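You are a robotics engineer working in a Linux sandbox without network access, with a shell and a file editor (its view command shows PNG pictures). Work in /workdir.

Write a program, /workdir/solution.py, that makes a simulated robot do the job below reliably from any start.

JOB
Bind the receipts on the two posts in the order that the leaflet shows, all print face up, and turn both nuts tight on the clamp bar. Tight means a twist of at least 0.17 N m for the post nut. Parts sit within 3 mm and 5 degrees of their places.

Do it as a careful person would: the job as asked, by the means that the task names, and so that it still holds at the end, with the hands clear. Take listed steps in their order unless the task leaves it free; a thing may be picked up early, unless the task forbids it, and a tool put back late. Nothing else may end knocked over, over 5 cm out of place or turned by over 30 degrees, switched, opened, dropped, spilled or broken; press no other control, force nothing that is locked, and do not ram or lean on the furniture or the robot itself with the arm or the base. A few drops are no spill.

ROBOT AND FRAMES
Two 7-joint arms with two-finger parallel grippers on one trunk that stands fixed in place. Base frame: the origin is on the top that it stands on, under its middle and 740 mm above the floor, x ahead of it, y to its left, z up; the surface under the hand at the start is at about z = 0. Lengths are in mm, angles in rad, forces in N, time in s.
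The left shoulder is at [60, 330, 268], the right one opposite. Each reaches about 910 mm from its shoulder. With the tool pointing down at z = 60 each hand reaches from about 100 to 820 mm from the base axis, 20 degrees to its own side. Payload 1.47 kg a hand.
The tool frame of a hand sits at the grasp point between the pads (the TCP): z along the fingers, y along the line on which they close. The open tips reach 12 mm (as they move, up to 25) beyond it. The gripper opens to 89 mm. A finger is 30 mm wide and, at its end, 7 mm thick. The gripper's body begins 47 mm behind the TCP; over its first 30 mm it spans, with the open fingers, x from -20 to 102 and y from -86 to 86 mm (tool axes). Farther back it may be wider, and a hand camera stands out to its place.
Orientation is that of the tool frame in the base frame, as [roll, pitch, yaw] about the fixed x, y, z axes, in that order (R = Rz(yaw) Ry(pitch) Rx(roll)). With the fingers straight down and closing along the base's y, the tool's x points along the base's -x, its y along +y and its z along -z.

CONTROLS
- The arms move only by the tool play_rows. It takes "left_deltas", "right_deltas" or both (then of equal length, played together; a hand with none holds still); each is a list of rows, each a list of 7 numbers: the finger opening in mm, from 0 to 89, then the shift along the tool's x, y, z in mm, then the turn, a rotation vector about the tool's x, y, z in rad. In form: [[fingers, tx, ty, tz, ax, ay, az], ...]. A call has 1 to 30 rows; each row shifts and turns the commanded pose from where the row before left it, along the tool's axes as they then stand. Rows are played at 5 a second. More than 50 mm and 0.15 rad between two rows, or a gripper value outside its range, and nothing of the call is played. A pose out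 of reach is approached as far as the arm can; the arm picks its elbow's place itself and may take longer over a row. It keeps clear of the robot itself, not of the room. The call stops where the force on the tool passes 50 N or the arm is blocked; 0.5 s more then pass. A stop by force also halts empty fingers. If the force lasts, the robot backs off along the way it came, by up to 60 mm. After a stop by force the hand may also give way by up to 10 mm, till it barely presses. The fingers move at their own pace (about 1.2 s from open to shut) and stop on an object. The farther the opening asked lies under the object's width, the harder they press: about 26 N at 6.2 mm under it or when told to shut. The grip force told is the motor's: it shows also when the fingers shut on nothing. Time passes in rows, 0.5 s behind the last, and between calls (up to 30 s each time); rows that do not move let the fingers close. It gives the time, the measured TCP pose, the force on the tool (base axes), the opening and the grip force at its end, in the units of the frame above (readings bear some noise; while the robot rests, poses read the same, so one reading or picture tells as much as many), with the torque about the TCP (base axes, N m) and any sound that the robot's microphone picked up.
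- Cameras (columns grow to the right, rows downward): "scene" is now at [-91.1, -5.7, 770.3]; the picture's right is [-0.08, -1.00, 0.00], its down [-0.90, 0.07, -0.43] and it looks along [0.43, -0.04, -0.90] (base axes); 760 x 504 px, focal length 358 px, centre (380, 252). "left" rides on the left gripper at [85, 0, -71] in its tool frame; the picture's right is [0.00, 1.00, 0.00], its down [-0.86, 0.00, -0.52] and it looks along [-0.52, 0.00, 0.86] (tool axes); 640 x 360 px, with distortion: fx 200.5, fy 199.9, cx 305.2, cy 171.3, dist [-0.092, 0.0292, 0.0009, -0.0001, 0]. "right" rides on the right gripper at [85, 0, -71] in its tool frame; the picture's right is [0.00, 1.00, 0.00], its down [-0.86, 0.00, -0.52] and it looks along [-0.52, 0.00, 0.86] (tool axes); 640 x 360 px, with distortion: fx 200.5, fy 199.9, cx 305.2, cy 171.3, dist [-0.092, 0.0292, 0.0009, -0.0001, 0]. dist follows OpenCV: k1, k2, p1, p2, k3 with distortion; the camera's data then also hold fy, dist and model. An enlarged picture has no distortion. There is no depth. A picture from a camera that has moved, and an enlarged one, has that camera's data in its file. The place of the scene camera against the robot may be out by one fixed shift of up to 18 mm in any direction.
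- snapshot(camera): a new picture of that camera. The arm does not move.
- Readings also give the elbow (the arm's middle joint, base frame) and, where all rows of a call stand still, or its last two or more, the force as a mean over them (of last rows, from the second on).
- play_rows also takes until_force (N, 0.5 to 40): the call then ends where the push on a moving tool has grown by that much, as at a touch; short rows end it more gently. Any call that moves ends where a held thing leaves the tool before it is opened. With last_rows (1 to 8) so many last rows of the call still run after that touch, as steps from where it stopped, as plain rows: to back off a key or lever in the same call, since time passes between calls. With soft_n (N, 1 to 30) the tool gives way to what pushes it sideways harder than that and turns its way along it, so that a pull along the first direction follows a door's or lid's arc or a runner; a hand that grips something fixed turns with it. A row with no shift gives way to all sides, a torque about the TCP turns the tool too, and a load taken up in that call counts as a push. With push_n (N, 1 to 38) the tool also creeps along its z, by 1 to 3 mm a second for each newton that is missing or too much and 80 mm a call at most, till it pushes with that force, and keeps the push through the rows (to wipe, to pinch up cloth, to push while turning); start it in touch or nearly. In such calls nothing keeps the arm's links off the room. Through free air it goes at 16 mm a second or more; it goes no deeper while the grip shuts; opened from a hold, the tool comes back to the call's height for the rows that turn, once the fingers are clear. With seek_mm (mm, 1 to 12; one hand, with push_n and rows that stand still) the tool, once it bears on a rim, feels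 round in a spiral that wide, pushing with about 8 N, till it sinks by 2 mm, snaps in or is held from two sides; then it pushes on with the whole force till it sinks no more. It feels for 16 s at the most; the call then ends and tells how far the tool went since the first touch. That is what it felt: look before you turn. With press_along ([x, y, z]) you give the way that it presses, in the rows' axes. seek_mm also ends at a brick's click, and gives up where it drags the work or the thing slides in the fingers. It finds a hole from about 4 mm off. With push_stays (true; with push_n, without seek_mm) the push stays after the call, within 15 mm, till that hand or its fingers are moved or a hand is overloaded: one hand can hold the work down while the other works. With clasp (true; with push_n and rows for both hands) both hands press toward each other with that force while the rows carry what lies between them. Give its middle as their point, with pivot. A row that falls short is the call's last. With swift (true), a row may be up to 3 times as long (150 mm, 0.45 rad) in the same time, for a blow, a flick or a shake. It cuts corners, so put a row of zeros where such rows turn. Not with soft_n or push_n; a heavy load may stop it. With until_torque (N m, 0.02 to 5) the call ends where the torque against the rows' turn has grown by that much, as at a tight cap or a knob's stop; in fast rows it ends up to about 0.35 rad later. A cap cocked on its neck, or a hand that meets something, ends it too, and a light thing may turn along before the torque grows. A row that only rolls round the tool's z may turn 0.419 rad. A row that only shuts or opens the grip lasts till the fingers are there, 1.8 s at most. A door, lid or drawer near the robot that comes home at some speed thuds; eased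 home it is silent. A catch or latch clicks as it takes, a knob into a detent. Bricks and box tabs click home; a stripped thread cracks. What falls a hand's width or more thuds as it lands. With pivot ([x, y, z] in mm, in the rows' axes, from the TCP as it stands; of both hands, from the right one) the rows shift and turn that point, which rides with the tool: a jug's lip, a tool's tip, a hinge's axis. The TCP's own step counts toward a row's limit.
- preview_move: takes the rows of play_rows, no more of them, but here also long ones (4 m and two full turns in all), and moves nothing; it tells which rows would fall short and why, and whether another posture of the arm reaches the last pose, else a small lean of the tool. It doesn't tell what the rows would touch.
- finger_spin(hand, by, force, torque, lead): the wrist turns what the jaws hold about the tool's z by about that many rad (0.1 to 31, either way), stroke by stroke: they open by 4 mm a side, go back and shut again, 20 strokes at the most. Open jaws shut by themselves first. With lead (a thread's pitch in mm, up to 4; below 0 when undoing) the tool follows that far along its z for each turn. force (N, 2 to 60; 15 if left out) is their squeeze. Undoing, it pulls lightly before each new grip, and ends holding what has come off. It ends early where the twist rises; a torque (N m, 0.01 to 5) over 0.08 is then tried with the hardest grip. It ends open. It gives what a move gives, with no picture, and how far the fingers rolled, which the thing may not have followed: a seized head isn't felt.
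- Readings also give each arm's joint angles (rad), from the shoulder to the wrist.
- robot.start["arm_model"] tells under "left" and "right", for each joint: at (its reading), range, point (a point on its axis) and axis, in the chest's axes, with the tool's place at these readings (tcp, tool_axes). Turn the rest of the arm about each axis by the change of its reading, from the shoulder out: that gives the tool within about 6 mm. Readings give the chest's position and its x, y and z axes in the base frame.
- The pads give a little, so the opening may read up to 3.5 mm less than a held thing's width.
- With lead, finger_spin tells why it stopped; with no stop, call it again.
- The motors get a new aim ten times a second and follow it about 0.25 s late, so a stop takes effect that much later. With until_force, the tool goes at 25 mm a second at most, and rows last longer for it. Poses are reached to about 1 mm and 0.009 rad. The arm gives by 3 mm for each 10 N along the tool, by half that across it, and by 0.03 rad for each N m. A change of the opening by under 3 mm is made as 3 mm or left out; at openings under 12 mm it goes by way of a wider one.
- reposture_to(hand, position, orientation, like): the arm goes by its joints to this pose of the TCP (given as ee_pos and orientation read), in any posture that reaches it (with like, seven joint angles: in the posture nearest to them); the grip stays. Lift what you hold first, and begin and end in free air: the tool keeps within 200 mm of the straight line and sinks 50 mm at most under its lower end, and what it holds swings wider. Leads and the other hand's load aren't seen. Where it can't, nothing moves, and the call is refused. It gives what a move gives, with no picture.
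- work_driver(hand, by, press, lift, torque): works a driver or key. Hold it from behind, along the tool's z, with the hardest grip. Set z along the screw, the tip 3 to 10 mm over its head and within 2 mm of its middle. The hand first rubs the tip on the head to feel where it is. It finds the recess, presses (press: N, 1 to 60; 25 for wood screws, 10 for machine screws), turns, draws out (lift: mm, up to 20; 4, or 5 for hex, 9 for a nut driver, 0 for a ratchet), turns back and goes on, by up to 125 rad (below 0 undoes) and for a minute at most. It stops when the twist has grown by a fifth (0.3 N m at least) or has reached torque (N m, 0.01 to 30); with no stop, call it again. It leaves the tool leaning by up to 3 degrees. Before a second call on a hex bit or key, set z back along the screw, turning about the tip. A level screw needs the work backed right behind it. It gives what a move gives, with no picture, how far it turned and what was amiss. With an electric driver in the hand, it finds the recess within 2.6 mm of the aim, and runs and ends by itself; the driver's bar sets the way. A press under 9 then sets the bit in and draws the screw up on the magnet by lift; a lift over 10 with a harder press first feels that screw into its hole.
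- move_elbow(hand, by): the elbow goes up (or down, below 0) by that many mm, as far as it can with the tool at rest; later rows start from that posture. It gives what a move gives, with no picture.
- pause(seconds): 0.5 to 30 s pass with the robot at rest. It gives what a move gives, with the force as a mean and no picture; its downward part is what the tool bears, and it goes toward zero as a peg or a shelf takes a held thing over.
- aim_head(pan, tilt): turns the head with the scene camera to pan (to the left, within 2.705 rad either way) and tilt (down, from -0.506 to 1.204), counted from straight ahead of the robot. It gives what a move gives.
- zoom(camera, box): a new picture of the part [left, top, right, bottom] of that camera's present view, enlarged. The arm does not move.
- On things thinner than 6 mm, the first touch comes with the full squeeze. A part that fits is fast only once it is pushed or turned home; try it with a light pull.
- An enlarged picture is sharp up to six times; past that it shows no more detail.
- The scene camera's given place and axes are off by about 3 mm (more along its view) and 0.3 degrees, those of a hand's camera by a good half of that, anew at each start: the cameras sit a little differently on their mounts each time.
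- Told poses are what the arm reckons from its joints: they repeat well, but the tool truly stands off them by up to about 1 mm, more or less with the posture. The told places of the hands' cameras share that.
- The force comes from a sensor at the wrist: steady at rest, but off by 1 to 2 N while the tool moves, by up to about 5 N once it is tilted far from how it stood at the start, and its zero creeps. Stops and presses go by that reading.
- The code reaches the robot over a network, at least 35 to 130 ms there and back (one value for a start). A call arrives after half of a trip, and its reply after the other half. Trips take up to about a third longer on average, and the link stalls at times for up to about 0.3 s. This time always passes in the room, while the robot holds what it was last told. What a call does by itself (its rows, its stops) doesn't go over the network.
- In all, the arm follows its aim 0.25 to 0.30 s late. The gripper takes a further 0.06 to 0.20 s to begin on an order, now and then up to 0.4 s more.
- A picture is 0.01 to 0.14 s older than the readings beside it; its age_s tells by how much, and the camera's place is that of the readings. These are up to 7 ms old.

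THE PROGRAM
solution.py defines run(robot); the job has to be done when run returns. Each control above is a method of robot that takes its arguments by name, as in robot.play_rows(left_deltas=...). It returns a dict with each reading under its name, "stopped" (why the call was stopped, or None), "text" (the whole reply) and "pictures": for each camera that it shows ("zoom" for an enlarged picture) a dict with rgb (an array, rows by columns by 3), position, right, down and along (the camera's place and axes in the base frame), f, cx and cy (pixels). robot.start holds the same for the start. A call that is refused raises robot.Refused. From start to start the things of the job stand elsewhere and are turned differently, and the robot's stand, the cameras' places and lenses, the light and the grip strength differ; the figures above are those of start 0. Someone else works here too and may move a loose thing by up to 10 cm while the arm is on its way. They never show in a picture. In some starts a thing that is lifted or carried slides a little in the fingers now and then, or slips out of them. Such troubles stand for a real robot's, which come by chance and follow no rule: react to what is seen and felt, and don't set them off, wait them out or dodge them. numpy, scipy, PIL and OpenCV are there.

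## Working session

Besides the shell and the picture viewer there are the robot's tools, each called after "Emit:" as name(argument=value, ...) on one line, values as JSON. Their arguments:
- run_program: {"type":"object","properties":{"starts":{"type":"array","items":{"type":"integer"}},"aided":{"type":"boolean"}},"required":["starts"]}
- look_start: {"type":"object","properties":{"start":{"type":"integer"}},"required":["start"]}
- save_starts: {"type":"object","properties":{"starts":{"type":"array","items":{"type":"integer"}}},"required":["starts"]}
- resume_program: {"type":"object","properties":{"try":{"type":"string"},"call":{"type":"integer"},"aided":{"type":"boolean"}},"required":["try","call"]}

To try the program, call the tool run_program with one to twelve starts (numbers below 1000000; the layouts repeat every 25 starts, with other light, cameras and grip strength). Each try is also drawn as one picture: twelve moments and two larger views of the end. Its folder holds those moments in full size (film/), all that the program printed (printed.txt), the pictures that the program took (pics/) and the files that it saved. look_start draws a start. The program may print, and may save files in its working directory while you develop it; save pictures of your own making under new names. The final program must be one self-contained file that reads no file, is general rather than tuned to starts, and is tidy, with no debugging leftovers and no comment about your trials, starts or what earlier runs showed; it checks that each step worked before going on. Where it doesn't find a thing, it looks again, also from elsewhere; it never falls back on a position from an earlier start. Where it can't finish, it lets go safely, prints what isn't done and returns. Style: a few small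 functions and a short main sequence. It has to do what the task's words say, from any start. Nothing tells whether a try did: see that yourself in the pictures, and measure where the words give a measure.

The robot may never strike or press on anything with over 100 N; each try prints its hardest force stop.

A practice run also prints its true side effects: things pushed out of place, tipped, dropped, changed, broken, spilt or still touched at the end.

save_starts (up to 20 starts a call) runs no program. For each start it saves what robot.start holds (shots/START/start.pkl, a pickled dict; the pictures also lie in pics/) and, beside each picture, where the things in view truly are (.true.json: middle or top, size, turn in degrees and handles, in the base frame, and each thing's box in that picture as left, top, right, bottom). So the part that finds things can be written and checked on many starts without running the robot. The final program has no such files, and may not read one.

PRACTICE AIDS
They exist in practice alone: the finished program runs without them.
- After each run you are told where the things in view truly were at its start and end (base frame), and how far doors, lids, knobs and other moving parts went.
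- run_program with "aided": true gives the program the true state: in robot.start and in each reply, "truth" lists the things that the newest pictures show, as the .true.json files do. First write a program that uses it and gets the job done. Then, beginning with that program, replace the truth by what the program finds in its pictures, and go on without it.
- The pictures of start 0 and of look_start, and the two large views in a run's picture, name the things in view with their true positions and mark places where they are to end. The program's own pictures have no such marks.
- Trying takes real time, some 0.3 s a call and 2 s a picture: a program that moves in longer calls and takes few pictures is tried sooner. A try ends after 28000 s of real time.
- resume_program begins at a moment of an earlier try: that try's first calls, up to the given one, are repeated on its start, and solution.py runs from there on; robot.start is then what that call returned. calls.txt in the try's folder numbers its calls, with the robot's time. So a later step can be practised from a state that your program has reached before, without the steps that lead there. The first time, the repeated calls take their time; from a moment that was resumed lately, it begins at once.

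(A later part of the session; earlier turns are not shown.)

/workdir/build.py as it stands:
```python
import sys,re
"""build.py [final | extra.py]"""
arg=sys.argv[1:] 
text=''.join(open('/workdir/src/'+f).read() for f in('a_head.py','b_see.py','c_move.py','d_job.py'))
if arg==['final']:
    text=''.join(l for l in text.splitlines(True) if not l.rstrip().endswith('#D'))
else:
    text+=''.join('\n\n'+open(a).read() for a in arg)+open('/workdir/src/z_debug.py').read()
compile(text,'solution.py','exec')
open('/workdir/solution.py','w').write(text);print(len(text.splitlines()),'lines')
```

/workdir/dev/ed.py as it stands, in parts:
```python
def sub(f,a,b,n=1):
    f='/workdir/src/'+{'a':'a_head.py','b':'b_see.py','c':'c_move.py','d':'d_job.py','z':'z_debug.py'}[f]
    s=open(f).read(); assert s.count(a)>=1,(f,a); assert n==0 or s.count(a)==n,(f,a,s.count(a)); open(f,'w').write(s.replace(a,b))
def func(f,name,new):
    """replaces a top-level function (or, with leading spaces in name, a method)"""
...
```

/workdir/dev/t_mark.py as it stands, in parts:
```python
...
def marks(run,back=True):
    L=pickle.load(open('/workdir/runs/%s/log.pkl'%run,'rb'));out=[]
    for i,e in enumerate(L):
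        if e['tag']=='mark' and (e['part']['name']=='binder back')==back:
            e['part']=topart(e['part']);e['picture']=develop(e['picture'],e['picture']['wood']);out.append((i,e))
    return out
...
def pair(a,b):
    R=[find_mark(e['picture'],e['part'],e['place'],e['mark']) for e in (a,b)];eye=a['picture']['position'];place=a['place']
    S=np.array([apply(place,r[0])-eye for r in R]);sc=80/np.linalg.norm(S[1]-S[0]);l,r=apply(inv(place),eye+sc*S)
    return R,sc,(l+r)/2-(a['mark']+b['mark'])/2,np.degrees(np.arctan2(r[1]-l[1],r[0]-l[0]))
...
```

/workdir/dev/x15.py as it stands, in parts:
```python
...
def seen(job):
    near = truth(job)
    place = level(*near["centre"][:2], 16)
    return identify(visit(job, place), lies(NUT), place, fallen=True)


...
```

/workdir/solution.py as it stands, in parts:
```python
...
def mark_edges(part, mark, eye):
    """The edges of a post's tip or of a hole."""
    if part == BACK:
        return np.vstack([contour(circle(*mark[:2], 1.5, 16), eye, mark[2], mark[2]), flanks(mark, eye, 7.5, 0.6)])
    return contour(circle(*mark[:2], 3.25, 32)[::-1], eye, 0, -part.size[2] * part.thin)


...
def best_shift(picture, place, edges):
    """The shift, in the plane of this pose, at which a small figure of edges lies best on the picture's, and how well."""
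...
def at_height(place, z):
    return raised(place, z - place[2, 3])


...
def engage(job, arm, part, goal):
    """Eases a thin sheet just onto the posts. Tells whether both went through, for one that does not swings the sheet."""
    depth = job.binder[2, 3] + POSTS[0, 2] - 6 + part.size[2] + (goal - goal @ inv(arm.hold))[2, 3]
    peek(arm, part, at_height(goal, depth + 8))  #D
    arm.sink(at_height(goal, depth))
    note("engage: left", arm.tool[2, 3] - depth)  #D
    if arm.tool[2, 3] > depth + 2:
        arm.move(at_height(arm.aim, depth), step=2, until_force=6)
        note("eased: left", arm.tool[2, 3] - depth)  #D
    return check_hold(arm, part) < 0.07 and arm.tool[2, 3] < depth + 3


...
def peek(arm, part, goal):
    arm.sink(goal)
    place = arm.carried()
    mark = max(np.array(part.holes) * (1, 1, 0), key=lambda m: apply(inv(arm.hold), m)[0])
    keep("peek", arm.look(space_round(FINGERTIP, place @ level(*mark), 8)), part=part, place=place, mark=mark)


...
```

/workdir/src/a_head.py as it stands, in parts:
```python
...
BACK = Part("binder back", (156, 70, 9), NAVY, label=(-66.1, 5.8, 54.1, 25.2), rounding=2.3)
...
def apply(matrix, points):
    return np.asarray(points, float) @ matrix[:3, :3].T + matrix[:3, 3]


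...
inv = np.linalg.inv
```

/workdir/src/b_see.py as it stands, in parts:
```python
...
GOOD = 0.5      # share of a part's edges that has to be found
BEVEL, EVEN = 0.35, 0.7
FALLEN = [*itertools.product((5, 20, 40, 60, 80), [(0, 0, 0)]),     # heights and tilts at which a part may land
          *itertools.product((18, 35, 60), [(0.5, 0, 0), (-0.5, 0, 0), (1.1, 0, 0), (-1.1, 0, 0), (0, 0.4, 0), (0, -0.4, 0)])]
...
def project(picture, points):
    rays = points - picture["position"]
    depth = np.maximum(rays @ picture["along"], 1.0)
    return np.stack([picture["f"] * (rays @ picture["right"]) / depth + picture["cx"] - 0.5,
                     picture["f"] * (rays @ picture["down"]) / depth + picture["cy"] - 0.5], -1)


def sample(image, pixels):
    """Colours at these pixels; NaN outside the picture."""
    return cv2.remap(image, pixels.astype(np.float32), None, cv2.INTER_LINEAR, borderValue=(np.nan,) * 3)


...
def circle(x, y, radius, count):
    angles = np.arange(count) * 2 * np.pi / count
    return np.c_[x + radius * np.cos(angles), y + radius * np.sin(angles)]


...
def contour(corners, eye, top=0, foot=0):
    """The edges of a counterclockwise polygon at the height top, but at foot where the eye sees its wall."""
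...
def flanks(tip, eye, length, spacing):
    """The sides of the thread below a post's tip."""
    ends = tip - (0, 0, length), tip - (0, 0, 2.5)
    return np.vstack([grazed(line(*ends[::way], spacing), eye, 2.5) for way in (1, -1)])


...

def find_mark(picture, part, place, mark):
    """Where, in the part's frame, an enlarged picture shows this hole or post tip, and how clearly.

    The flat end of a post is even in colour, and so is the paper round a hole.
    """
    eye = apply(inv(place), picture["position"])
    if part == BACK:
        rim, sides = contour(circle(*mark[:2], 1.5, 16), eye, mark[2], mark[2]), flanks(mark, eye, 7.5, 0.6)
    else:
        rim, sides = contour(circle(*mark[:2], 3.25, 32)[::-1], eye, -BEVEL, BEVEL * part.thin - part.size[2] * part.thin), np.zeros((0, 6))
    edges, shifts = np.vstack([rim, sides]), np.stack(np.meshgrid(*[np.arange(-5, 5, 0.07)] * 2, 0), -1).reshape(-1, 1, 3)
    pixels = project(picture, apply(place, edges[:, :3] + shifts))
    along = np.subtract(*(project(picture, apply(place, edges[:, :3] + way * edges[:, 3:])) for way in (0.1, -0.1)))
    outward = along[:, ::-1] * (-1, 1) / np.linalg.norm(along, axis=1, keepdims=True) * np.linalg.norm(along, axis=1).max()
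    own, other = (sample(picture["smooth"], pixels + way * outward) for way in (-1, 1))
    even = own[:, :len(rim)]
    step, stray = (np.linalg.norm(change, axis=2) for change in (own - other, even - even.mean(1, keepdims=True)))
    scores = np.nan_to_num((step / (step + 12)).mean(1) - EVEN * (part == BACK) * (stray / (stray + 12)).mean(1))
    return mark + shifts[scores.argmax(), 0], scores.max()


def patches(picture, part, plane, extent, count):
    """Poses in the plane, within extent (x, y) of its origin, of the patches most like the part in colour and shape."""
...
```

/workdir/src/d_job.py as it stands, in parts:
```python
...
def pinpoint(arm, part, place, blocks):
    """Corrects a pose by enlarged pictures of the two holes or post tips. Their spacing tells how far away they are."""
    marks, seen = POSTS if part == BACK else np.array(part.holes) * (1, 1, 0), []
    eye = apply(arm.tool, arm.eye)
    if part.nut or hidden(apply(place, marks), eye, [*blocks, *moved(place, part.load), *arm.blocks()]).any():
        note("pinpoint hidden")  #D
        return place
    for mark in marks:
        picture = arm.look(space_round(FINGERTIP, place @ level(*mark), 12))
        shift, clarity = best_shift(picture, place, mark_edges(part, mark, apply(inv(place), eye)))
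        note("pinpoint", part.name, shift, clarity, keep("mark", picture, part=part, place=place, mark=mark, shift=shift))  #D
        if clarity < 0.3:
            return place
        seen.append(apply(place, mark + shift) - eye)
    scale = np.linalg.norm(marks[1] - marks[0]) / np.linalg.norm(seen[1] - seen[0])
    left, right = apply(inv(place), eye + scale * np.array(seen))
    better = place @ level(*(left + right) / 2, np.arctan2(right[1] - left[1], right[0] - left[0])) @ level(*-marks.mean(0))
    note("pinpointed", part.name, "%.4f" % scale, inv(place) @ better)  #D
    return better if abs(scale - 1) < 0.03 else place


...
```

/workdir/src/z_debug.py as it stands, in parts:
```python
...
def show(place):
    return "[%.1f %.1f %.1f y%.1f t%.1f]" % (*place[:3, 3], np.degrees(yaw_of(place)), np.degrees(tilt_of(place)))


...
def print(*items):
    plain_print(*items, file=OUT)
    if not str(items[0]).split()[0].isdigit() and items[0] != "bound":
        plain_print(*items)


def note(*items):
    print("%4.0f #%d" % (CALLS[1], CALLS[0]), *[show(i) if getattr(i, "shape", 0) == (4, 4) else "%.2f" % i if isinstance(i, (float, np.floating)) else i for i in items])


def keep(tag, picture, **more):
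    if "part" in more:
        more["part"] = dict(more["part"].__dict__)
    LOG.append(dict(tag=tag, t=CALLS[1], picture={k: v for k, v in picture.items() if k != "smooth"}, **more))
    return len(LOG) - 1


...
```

```bash
cd /workdir && cat dev/ed.py && cat > dev/e.py <<'EOF'
from ed import *
sub('b', 'BEVEL, EVEN = 0.35, 0.7\n', '')
func('b', 'find_mark', '''def find_mark(picture, part, place, mark):
    """Where, in the part's frame, an enlarged picture shows this hole or post tip, and how clearly.

    The flat end of a post is even in colour. The holes of a thin sheet are bevelled, and their lower rims show.
    """
    eye = apply(inv(place), picture["position"])
    if part == BACK:
        rim = contour(circle(*mark[:2], 1.5, 16), eye, mark[2], mark[2])
    else:
        rim = contour(circle(*mark[:2], 3.25, 32)[::-1], eye, *part.thin * np.array([-0.35, 0.35 - part.size[2]]))
    edges = np.vstack([rim, flanks(mark, eye, 7.5, 0.6)]) if part == BACK else rim
    shifts = np.stack(np.meshgrid(*[np.arange(-5, 5, 0.07)] * 2, 0), -1).reshape(-1, 1, 3)
    pixels = project(picture, apply(place, edges[:, :3] + shifts))
    along = np.subtract(*(project(picture, apply(place, edges[:, :3] + way * edges[:, 3:])) for way in (0.1, -0.1)))
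    lengths = np.linalg.norm(along, axis=1, keepdims=True)
    outward = along[:, ::-1] * (-1, 1) / lengths * lengths.max()
    own, other = (sample(picture["smooth"], pixels + way * outward) for way in (-1, 1))
    end = own[:, :len(rim)]
    step, stray = (np.linalg.norm(change, axis=2) for change in (own - other, end - end.mean(1, keepdims=True)))
    scores = np.nan_to_num((step / (step + 12)).mean(1) - 0.7 * (part == BACK) * (stray / (stray + 12)).mean(1))
    return mark + shifts[scores.argmax(), 0], scores.max()
''')
sub('d', '''        shift, clarity = best_shift(picture, place, mark_edges(part, mark, apply(inv(place), eye)))
        note("pinpoint", part.name, shift, clarity, keep("mark", picture, part=part, place=place, mark=mark, shift=shift))  #D
        if clarity < 0.3:
            return place
        seen.append(apply(place, mark + shift) - eye)
''', '''        point, clarity = find_mark(picture, part, place, mark)
        note("pinpoint", part.name, point - mark, clarity, keep("mark", picture, part=part, place=place, mark=mark, shift=point - mark))  #D
        if clarity < 0.4:
            return place
        seen.append(apply(place, point) - eye)
''')
EOF
(cd dev && python e.py) && python build.py && python -c "import solution" && cat dev/t_mark.py && cat dev/drop.py && cat dev/nonut.py && cat dev/x0.py && cat dev/s.py
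```

```text
def sub(f,a,b,n=1):
    f='/workdir/src/'+{'a':'a_head.py','b':'b_see.py','c':'c_move.py','d':'d_job.py','z':'z_debug.py'}[f]
    s=open(f).read(); assert s.count(a)>=1,(f,a); assert n==0 or s.count(a)==n,(f,a,s.count(a)); open(f,'w').write(s.replace(a,b))
def func(f,name,new):
    """replaces a top-level function (or, with leading spaces in name, a method)"""
    import re
    p='/workdir/src/'+{'a':'a_head.py','b':'b_see.py','c':'c_move.py','d':'d_job.py','z':'z_debug.py'}[f]
    s=open(p).read();ind=name[:len(name)-len(name.lstrip())];name=name.strip()
    m=re.search(r'^%sdef %s\(.*\n(?:(?:%s[ ]+.*)?\n)*'%(ind,name,ind),s,re.M);assert m,name
    old=m.group(0);tail=old[len(old.rstrip('\n')):]
    open(p,'w').write(s[:m.start()]+(new.strip('\n')+tail if new else '')+s[m.end():])
1541 lines
from P import *
import P
def marks(run,back=True):
    L=pickle.load(open('/workdir/runs/%s/log.pkl'%run,'rb'));out=[]
    for i,e in enumerate(L):
        if e['tag']=='mark' and (e['part']['name']=='binder back')==back:
            e['part']=topart(e['part']);e['picture']=develop(e['picture'],e['picture']['wood']);out.append((i,e))
    return out
def tile(i,e,at,text='',R=7,size=130):
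    pic,place,mark=e['picture'],e['place'],e['mark'];c=project(pic,apply(place,mark));k=pic['f']/np.linalg.norm(apply(place,mark)-pic['position']);s=size/(2*R*k)
    M=np.array([[s,0,size/2-s*c[0]],[0,s,size/2-s*c[1]]]);im=cv2.warpAffine(bgr(pic,1,1.2),M,(size,size),flags=cv2.INTER_AREA)
    for u in project(pic,apply(place,np.c_[circle(*at[:2],1.5 if e['part']==BACK else 3.25,12),np.full(12,at[2])]))@M[:,:2].T+M[:,2]: cv2.circle(im,tuple(int(v*16) for v in u),10,(0,0,255),-1,cv2.LINE_AA,4)
    cv2.putText(im,'%d %s'%(i,text),(2,12),0,.4,(0,255,255),1);return im
def pair(a,b):
    R=[find_mark(e['picture'],e['part'],e['place'],e['mark']) for e in (a,b)];eye=a['picture']['position'];place=a['place']
    S=np.array([apply(place,r[0])-eye for r in R]);sc=80/np.linalg.norm(S[1]-S[0]);l,r=apply(inv(place),eye+sc*S)
    return R,sc,(l+r)/2-(a['mark']+b['mark'])/2,np.degrees(np.arctan2(r[1]-l[1],r[0]-l[0]))
if __name__=='__main__':
    ims=[]
    for run in sys.argv[1:]:
        M=marks(run)
        for (i,a),(j,b) in zip(M[::2],M[1::2]):
            R,sc,d,yaw=pair(a,b);ims+=[tile(i,a,R[0][0],'%.2f %.3f'%(R[0][1],sc)),tile(j,b,R[1][0],'%.2f y%.1f'%(R[1][1],yaw))]
    mont(ims,'view/a.png',12)
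DROPS = dict(on=False, armed=None, count={}, rng=None, chance=0.5, parts=None)
DROP_BINDERS = [(351, -122), (307, -63), (304, -145), (290, -52), (323, -72), (295, 33)]
plain_play, plain_line_up, plain_measure, plain_sink, plain_room, plain_recover, plain_bind = Arm.play, line_up, measure_posts, Arm.sink, make_room, recover, bind


def make_room(job):
    DROPS["on"] = DROPS.get("all") or any(np.hypot(*(job.binder[:2, 3] - b)) < 24 for b in DROP_BINDERS) and abs(abs(yaw_of(job.binder)) - 1.57) < 0.25 and yaw_of(job.binder) < 0 or np.hypot(*(job.binder[:2, 3] - (295, 33))) < 22
    DROPS["rng"] = np.random.default_rng(int(job.head.lens["rgb"].sum()) % 100000)
    note("drops", DROPS["on"])
    plain_room(job)


def line_up(job, arm, part, seat, hold, attempt):
    rng = DROPS["rng"]
    DROPS["mode"] = None
    if DROPS["on"] and DROPS["count"].get(part.name, 0) < 2 and rng.random() < DROPS["chance"]:
        DROPS["mode"] = rng.choice(["transit", "over", "over", "tips"])
        DROPS["count"][part.name] = DROPS["count"].get(part.name, 0) + 1
        if DROPS["mode"] == "transit":
            DROPS["armed"] = rng.random()
    return plain_line_up(job, arm, part, seat, hold, attempt)


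def measure_posts(job, arm, blocks):
    seen = plain_measure(job, arm, blocks)
    if seen and DROPS.get("mode") == "over" and job.held:
        DROPS["armed"] = DROPS["rng"].uniform(0.3, 1)
    return seen


def sink(self, goal):
    if DROPS.get("mode") == "tips":
        self.move(raised(at_height(goal, self.aim[2, 3]), -DROPS["rng"].uniform(0, 10)))
        DROPS["armed"] = 0.5
    return plain_sink(self, goal)


def play(self, rows, **limits):
    if DROPS["armed"] is None:
        return plain_play(self, rows, **limits)
    at = int(DROPS["armed"] * len(rows))
    mode, DROPS["armed"], DROPS["mode"] = DROPS["mode"], None, None
    wide = self.width + 8
    rows = [list(r) for r in rows[:at + 3]] + self.rest(3)
    for r in rows[at:]:
        r[0] = wide
    plain_play(self, rows[:30])
    plain_play(self, self.rest())
    self.aim = self.tool
    print("DROP", mode, show(self.tool), "#%d" % CALLS[0])
    return False


def recover(job):
    plain_recover(job)
    if DROPS["on"] and job.binder is not None:
        keep("state", job.head.look(space_round(BACK, raised(job.binder, 30), 110)), binder=job.binder, count=len(job.stack))


def bind(job, part, seat):
    if DROPS["on"] and part == NUT and DROPS["parts"] is None:
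        raise Enough()
    plain_bind(job, part, seat)
    print("bound", part.name)


Arm.play, Arm.sink = play, sink


class Enough(Exception):
    pass


whole_run = run


def run(robot):
    try:
        whole_run(robot)
    except Enough:
        pass
class Enough(Exception):
    pass


plain_bind, whole_run = bind, run


def bind(job, part, seat):
    if part == NUT:
        raise Enough()
    plain_bind(job, part, seat)


def run(robot):
    with contextlib.suppress(Enough):
        whole_run(robot)
def restore(robot, binder, count, eyes, parked):
    job = Job.__new__(Job)
    robot.start = dict(robot.start, pictures={n: robot.snapshot(camera=n)["pictures"][n] for n in ("left", "right")})
    job.robot = robot
    job.arms = [Arm(robot, "right"), Arm(robot, "left")]
    job.head, job.stack, job.binder = Head(robot), [], binder
    job.held, job.tried, job.setbacks, job.chance = None, [], 0, np.random.default_rng(0)
    for arm, eye, p in zip(job.arms, eyes, parked):
        arm.eye, arm.parked, arm.wood = np.array(eye), p, np.array([0.18, -0.31, 4.45]) if p else arm.wood
        arm.opening = 89 if arm.width > 85 else arm.width - 7
    for part in LEAFLET_ORDER[:count]:
        job.stack.append((part, job.seat(part)))
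    for post in range(count - 10):
        job.stack.append((NUT, job.seat(NUT, post)))
    return job


def say(arm, reply):
    arm.read(reply)
    note(arm.tool, "w", arm.width, "G", reply[arm.name + "_grasp_force"], "F", reply[arm.name + "_ft_force"], "T", reply[arm.name + "_wrist_torque"], "wr", arm.wrist, "|", (reply["stopped"] or "")[:60], "|",
         [l[:70] for l in reply["text"].splitlines() if not l.startswith(("left_", "right_", "time", "chest", "head", "left joints", "right joints", "stopped"))])
    return reply


def rollx(arm, by, pace=0.4, still=2, **limits):
    count = int(abs(by) / pace) + 1
    rows = [[arm.opening, 0, 0, 0, 0, 0, by / count]] * count + arm.rest(still)
    arm.aim = arm.aim @ pose(turn=(0, 0, by))
    reply = say(arm, arm.robot.play_rows(**{arm.name + "_deltas": rows}, **limits))
    if reply["stopped"] or "push_n" in limits:
        arm.aim = arm.tool
    return reply
"""s.py RUNGLOB : compact summary of runs"""
import sys,re,glob
for d in sorted(glob.glob('/workdir/runs/'+sys.argv[1]),key=lambda s:(s.split('/')[-1][:3],int(s.split('start')[-1]))):
    out=[];cur=''
    for l in open(d+'/notes.txt'):
        l=l.rstrip();m=re.match(r' *(\d+) #(\d+) (.*)',l);t,c,b=(m[1],m[2],m[3].strip()) if m else ('','',l)
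        if b.startswith('take '):
            n=b[5:].split(' [')[0];w=float(b.split()[-1]);s=float(b.split('short ')[1].split()[0])
            W={'nut':25,'cover':57,'clamp bar':18}.get(n,55)
            out.append('|%s'%n.split()[0][:3]+('' if abs(w-W)<2.5 else '(MISS#%s s%.1f w%.0f)'%(c,s,w)))
        elif b.startswith('choose '):
            v=[float(x) for x in re.findall(r'-?[\d.]+',b)]
            if v[2]: out.append('<lean%.2f%s>'%(v[2],b[7]))
        elif re.match('(lower|pushed|sought|engage|eased): left',b):
            v=float(b.split()[-1])
            if v>1.9 or b[:2] not in('lo','en'): out.append('%s%.0f'%(b[0].upper(),v))
        elif b.startswith('turn '): cur=(float(b.split('turned ')[1].split()[0]),float(b.split('twist ')[1].split()[0]))
        elif b.startswith('!') and ('out of reach' in b or 'blocked' in b or 'passed 50' in b.split("['")[0] or 'limit' in b.split("['")[0]): out.append('[!#%s %s]'%(c,'reach' if 'reach' in b else 'STOP'))
        elif not m and not b.startswith('bound'): out.append('\n   '+b[:150]+('  (after #%s)'%last if b.startswith('Setback') else '')+'\n  ')
        if cur and not b.startswith(('turn','!')): out.append('T%.1f/%.2f'%cur);cur=''
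        if m: last=c
    print(d.split('/')[-1],' '.join(out).replace('\n   \n','\n').replace('\n   \n','\n').rstrip())
```

```bash
cd /workdir && ls runs | tail -20 && cat > dev/t_m2.py <<'EOF'
from t_mark import *
for run in sys.argv[1:]:
    for back in (True, False):
        M=marks(run,back);out=[]
        for (i,a),(j,b) in zip(M[::2],M[1::2]):
            if a['part']!=b['part'] or (a['mark']==b['mark']).all(): continue
            R,sc,d,yaw=pair(a,b);out.append('%s %.2f/%.2f s%.3f'%(a['part'].name[:3],R[0][1],R[1][1],sc))
        print(run,'; '.join(out))
EOF
cd dev && time python t_m2.py 050_start139 050_start102
```

```text
043_start12
044_start0
045_start0
046_start0
047_start0
048_start102
048_start107
048_start110
048_start117
048_start120
048_start124
048_start125
048_start128
048_start137
048_start139
048_start143
048_start146
049_start139
050_start102
050_start139
050_start139 bin 0.73/0.67 s0.996; bin 0.72/0.65 s0.987; bin 0.76/0.73 s0.995; bin 0.75/0.71 s0.996; bin 0.73/0.65 s0.990; bin 0.73/0.63 s0.991; bin 0.83/0.79 s0.990; bin 0.74/0.72 s0.997; bin 0.70/0.69 s0.999; bin 0.74/0.66 s0.998; bin 0.71/0.67 s0.997; bin 0.72/0.65 s0.995; bin 0.73/0.71 s0.996; bin 0.72/0.71 s1.001; bin 0.74/0.71 s0.996
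050_start139 whi 0.91/0.88 s1.002; red 0.91/0.87 s0.997; red 0.91/0.86 s0.998; yel 0.90/0.88 s0.998; gre 0.92/0.86 s0.991; gre 0.93/0.86 s0.992; gre 0.92/0.84 s0.991; pin 0.91/0.88 s0.997; ora 0.86/0.75 s0.997; pur 0.91/0.75 s0.991; pur 0.91/0.76 s0.990; pur 0.92/0.76 s0.991; cov 0.74/0.82 s0.993; cla 0.90/0.72 s1.000
050_start102 bin 0.72/0.77 s0.992; bin 0.74/0.76 s0.994; bin 0.73/0.74 s1.007; bin 0.71/0.70 s0.995; bin 0.73/0.73 s0.994; bin 0.73/0.73 s0.999; bin 0.76/0.80 s0.996; bin 0.72/0.75 s0.997; bin 0.73/0.73 s0.982; bin 0.76/0.79 s0.991
050_start102 whi 0.89/0.90 s0.997; red 0.86/0.84 s0.997; gre 0.87/0.83 s0.990; pin 0.88/0.88 s1.001; ora 0.86/0.84 s0.996; blu 0.88/0.88 s0.997; pur 0.90/0.80 s0.990; cov 0.88/0.77 s0.993
real	0m8.385s
user	0m7.745s
sys	0m0.946s
```

```bash
cd /workdir && cat > dev/e.py <<'EOF'
from ed import *
sub('d', '    peek(arm, part, at_height(goal, depth + 8))  #D\n', '')
EOF
(cd dev && python e.py) && python build.py && python -c "import solution" && grep -c Enough solution.py; rm -rf src_v6; cp -r src src_v6
```

```text
1540 lines
0
```

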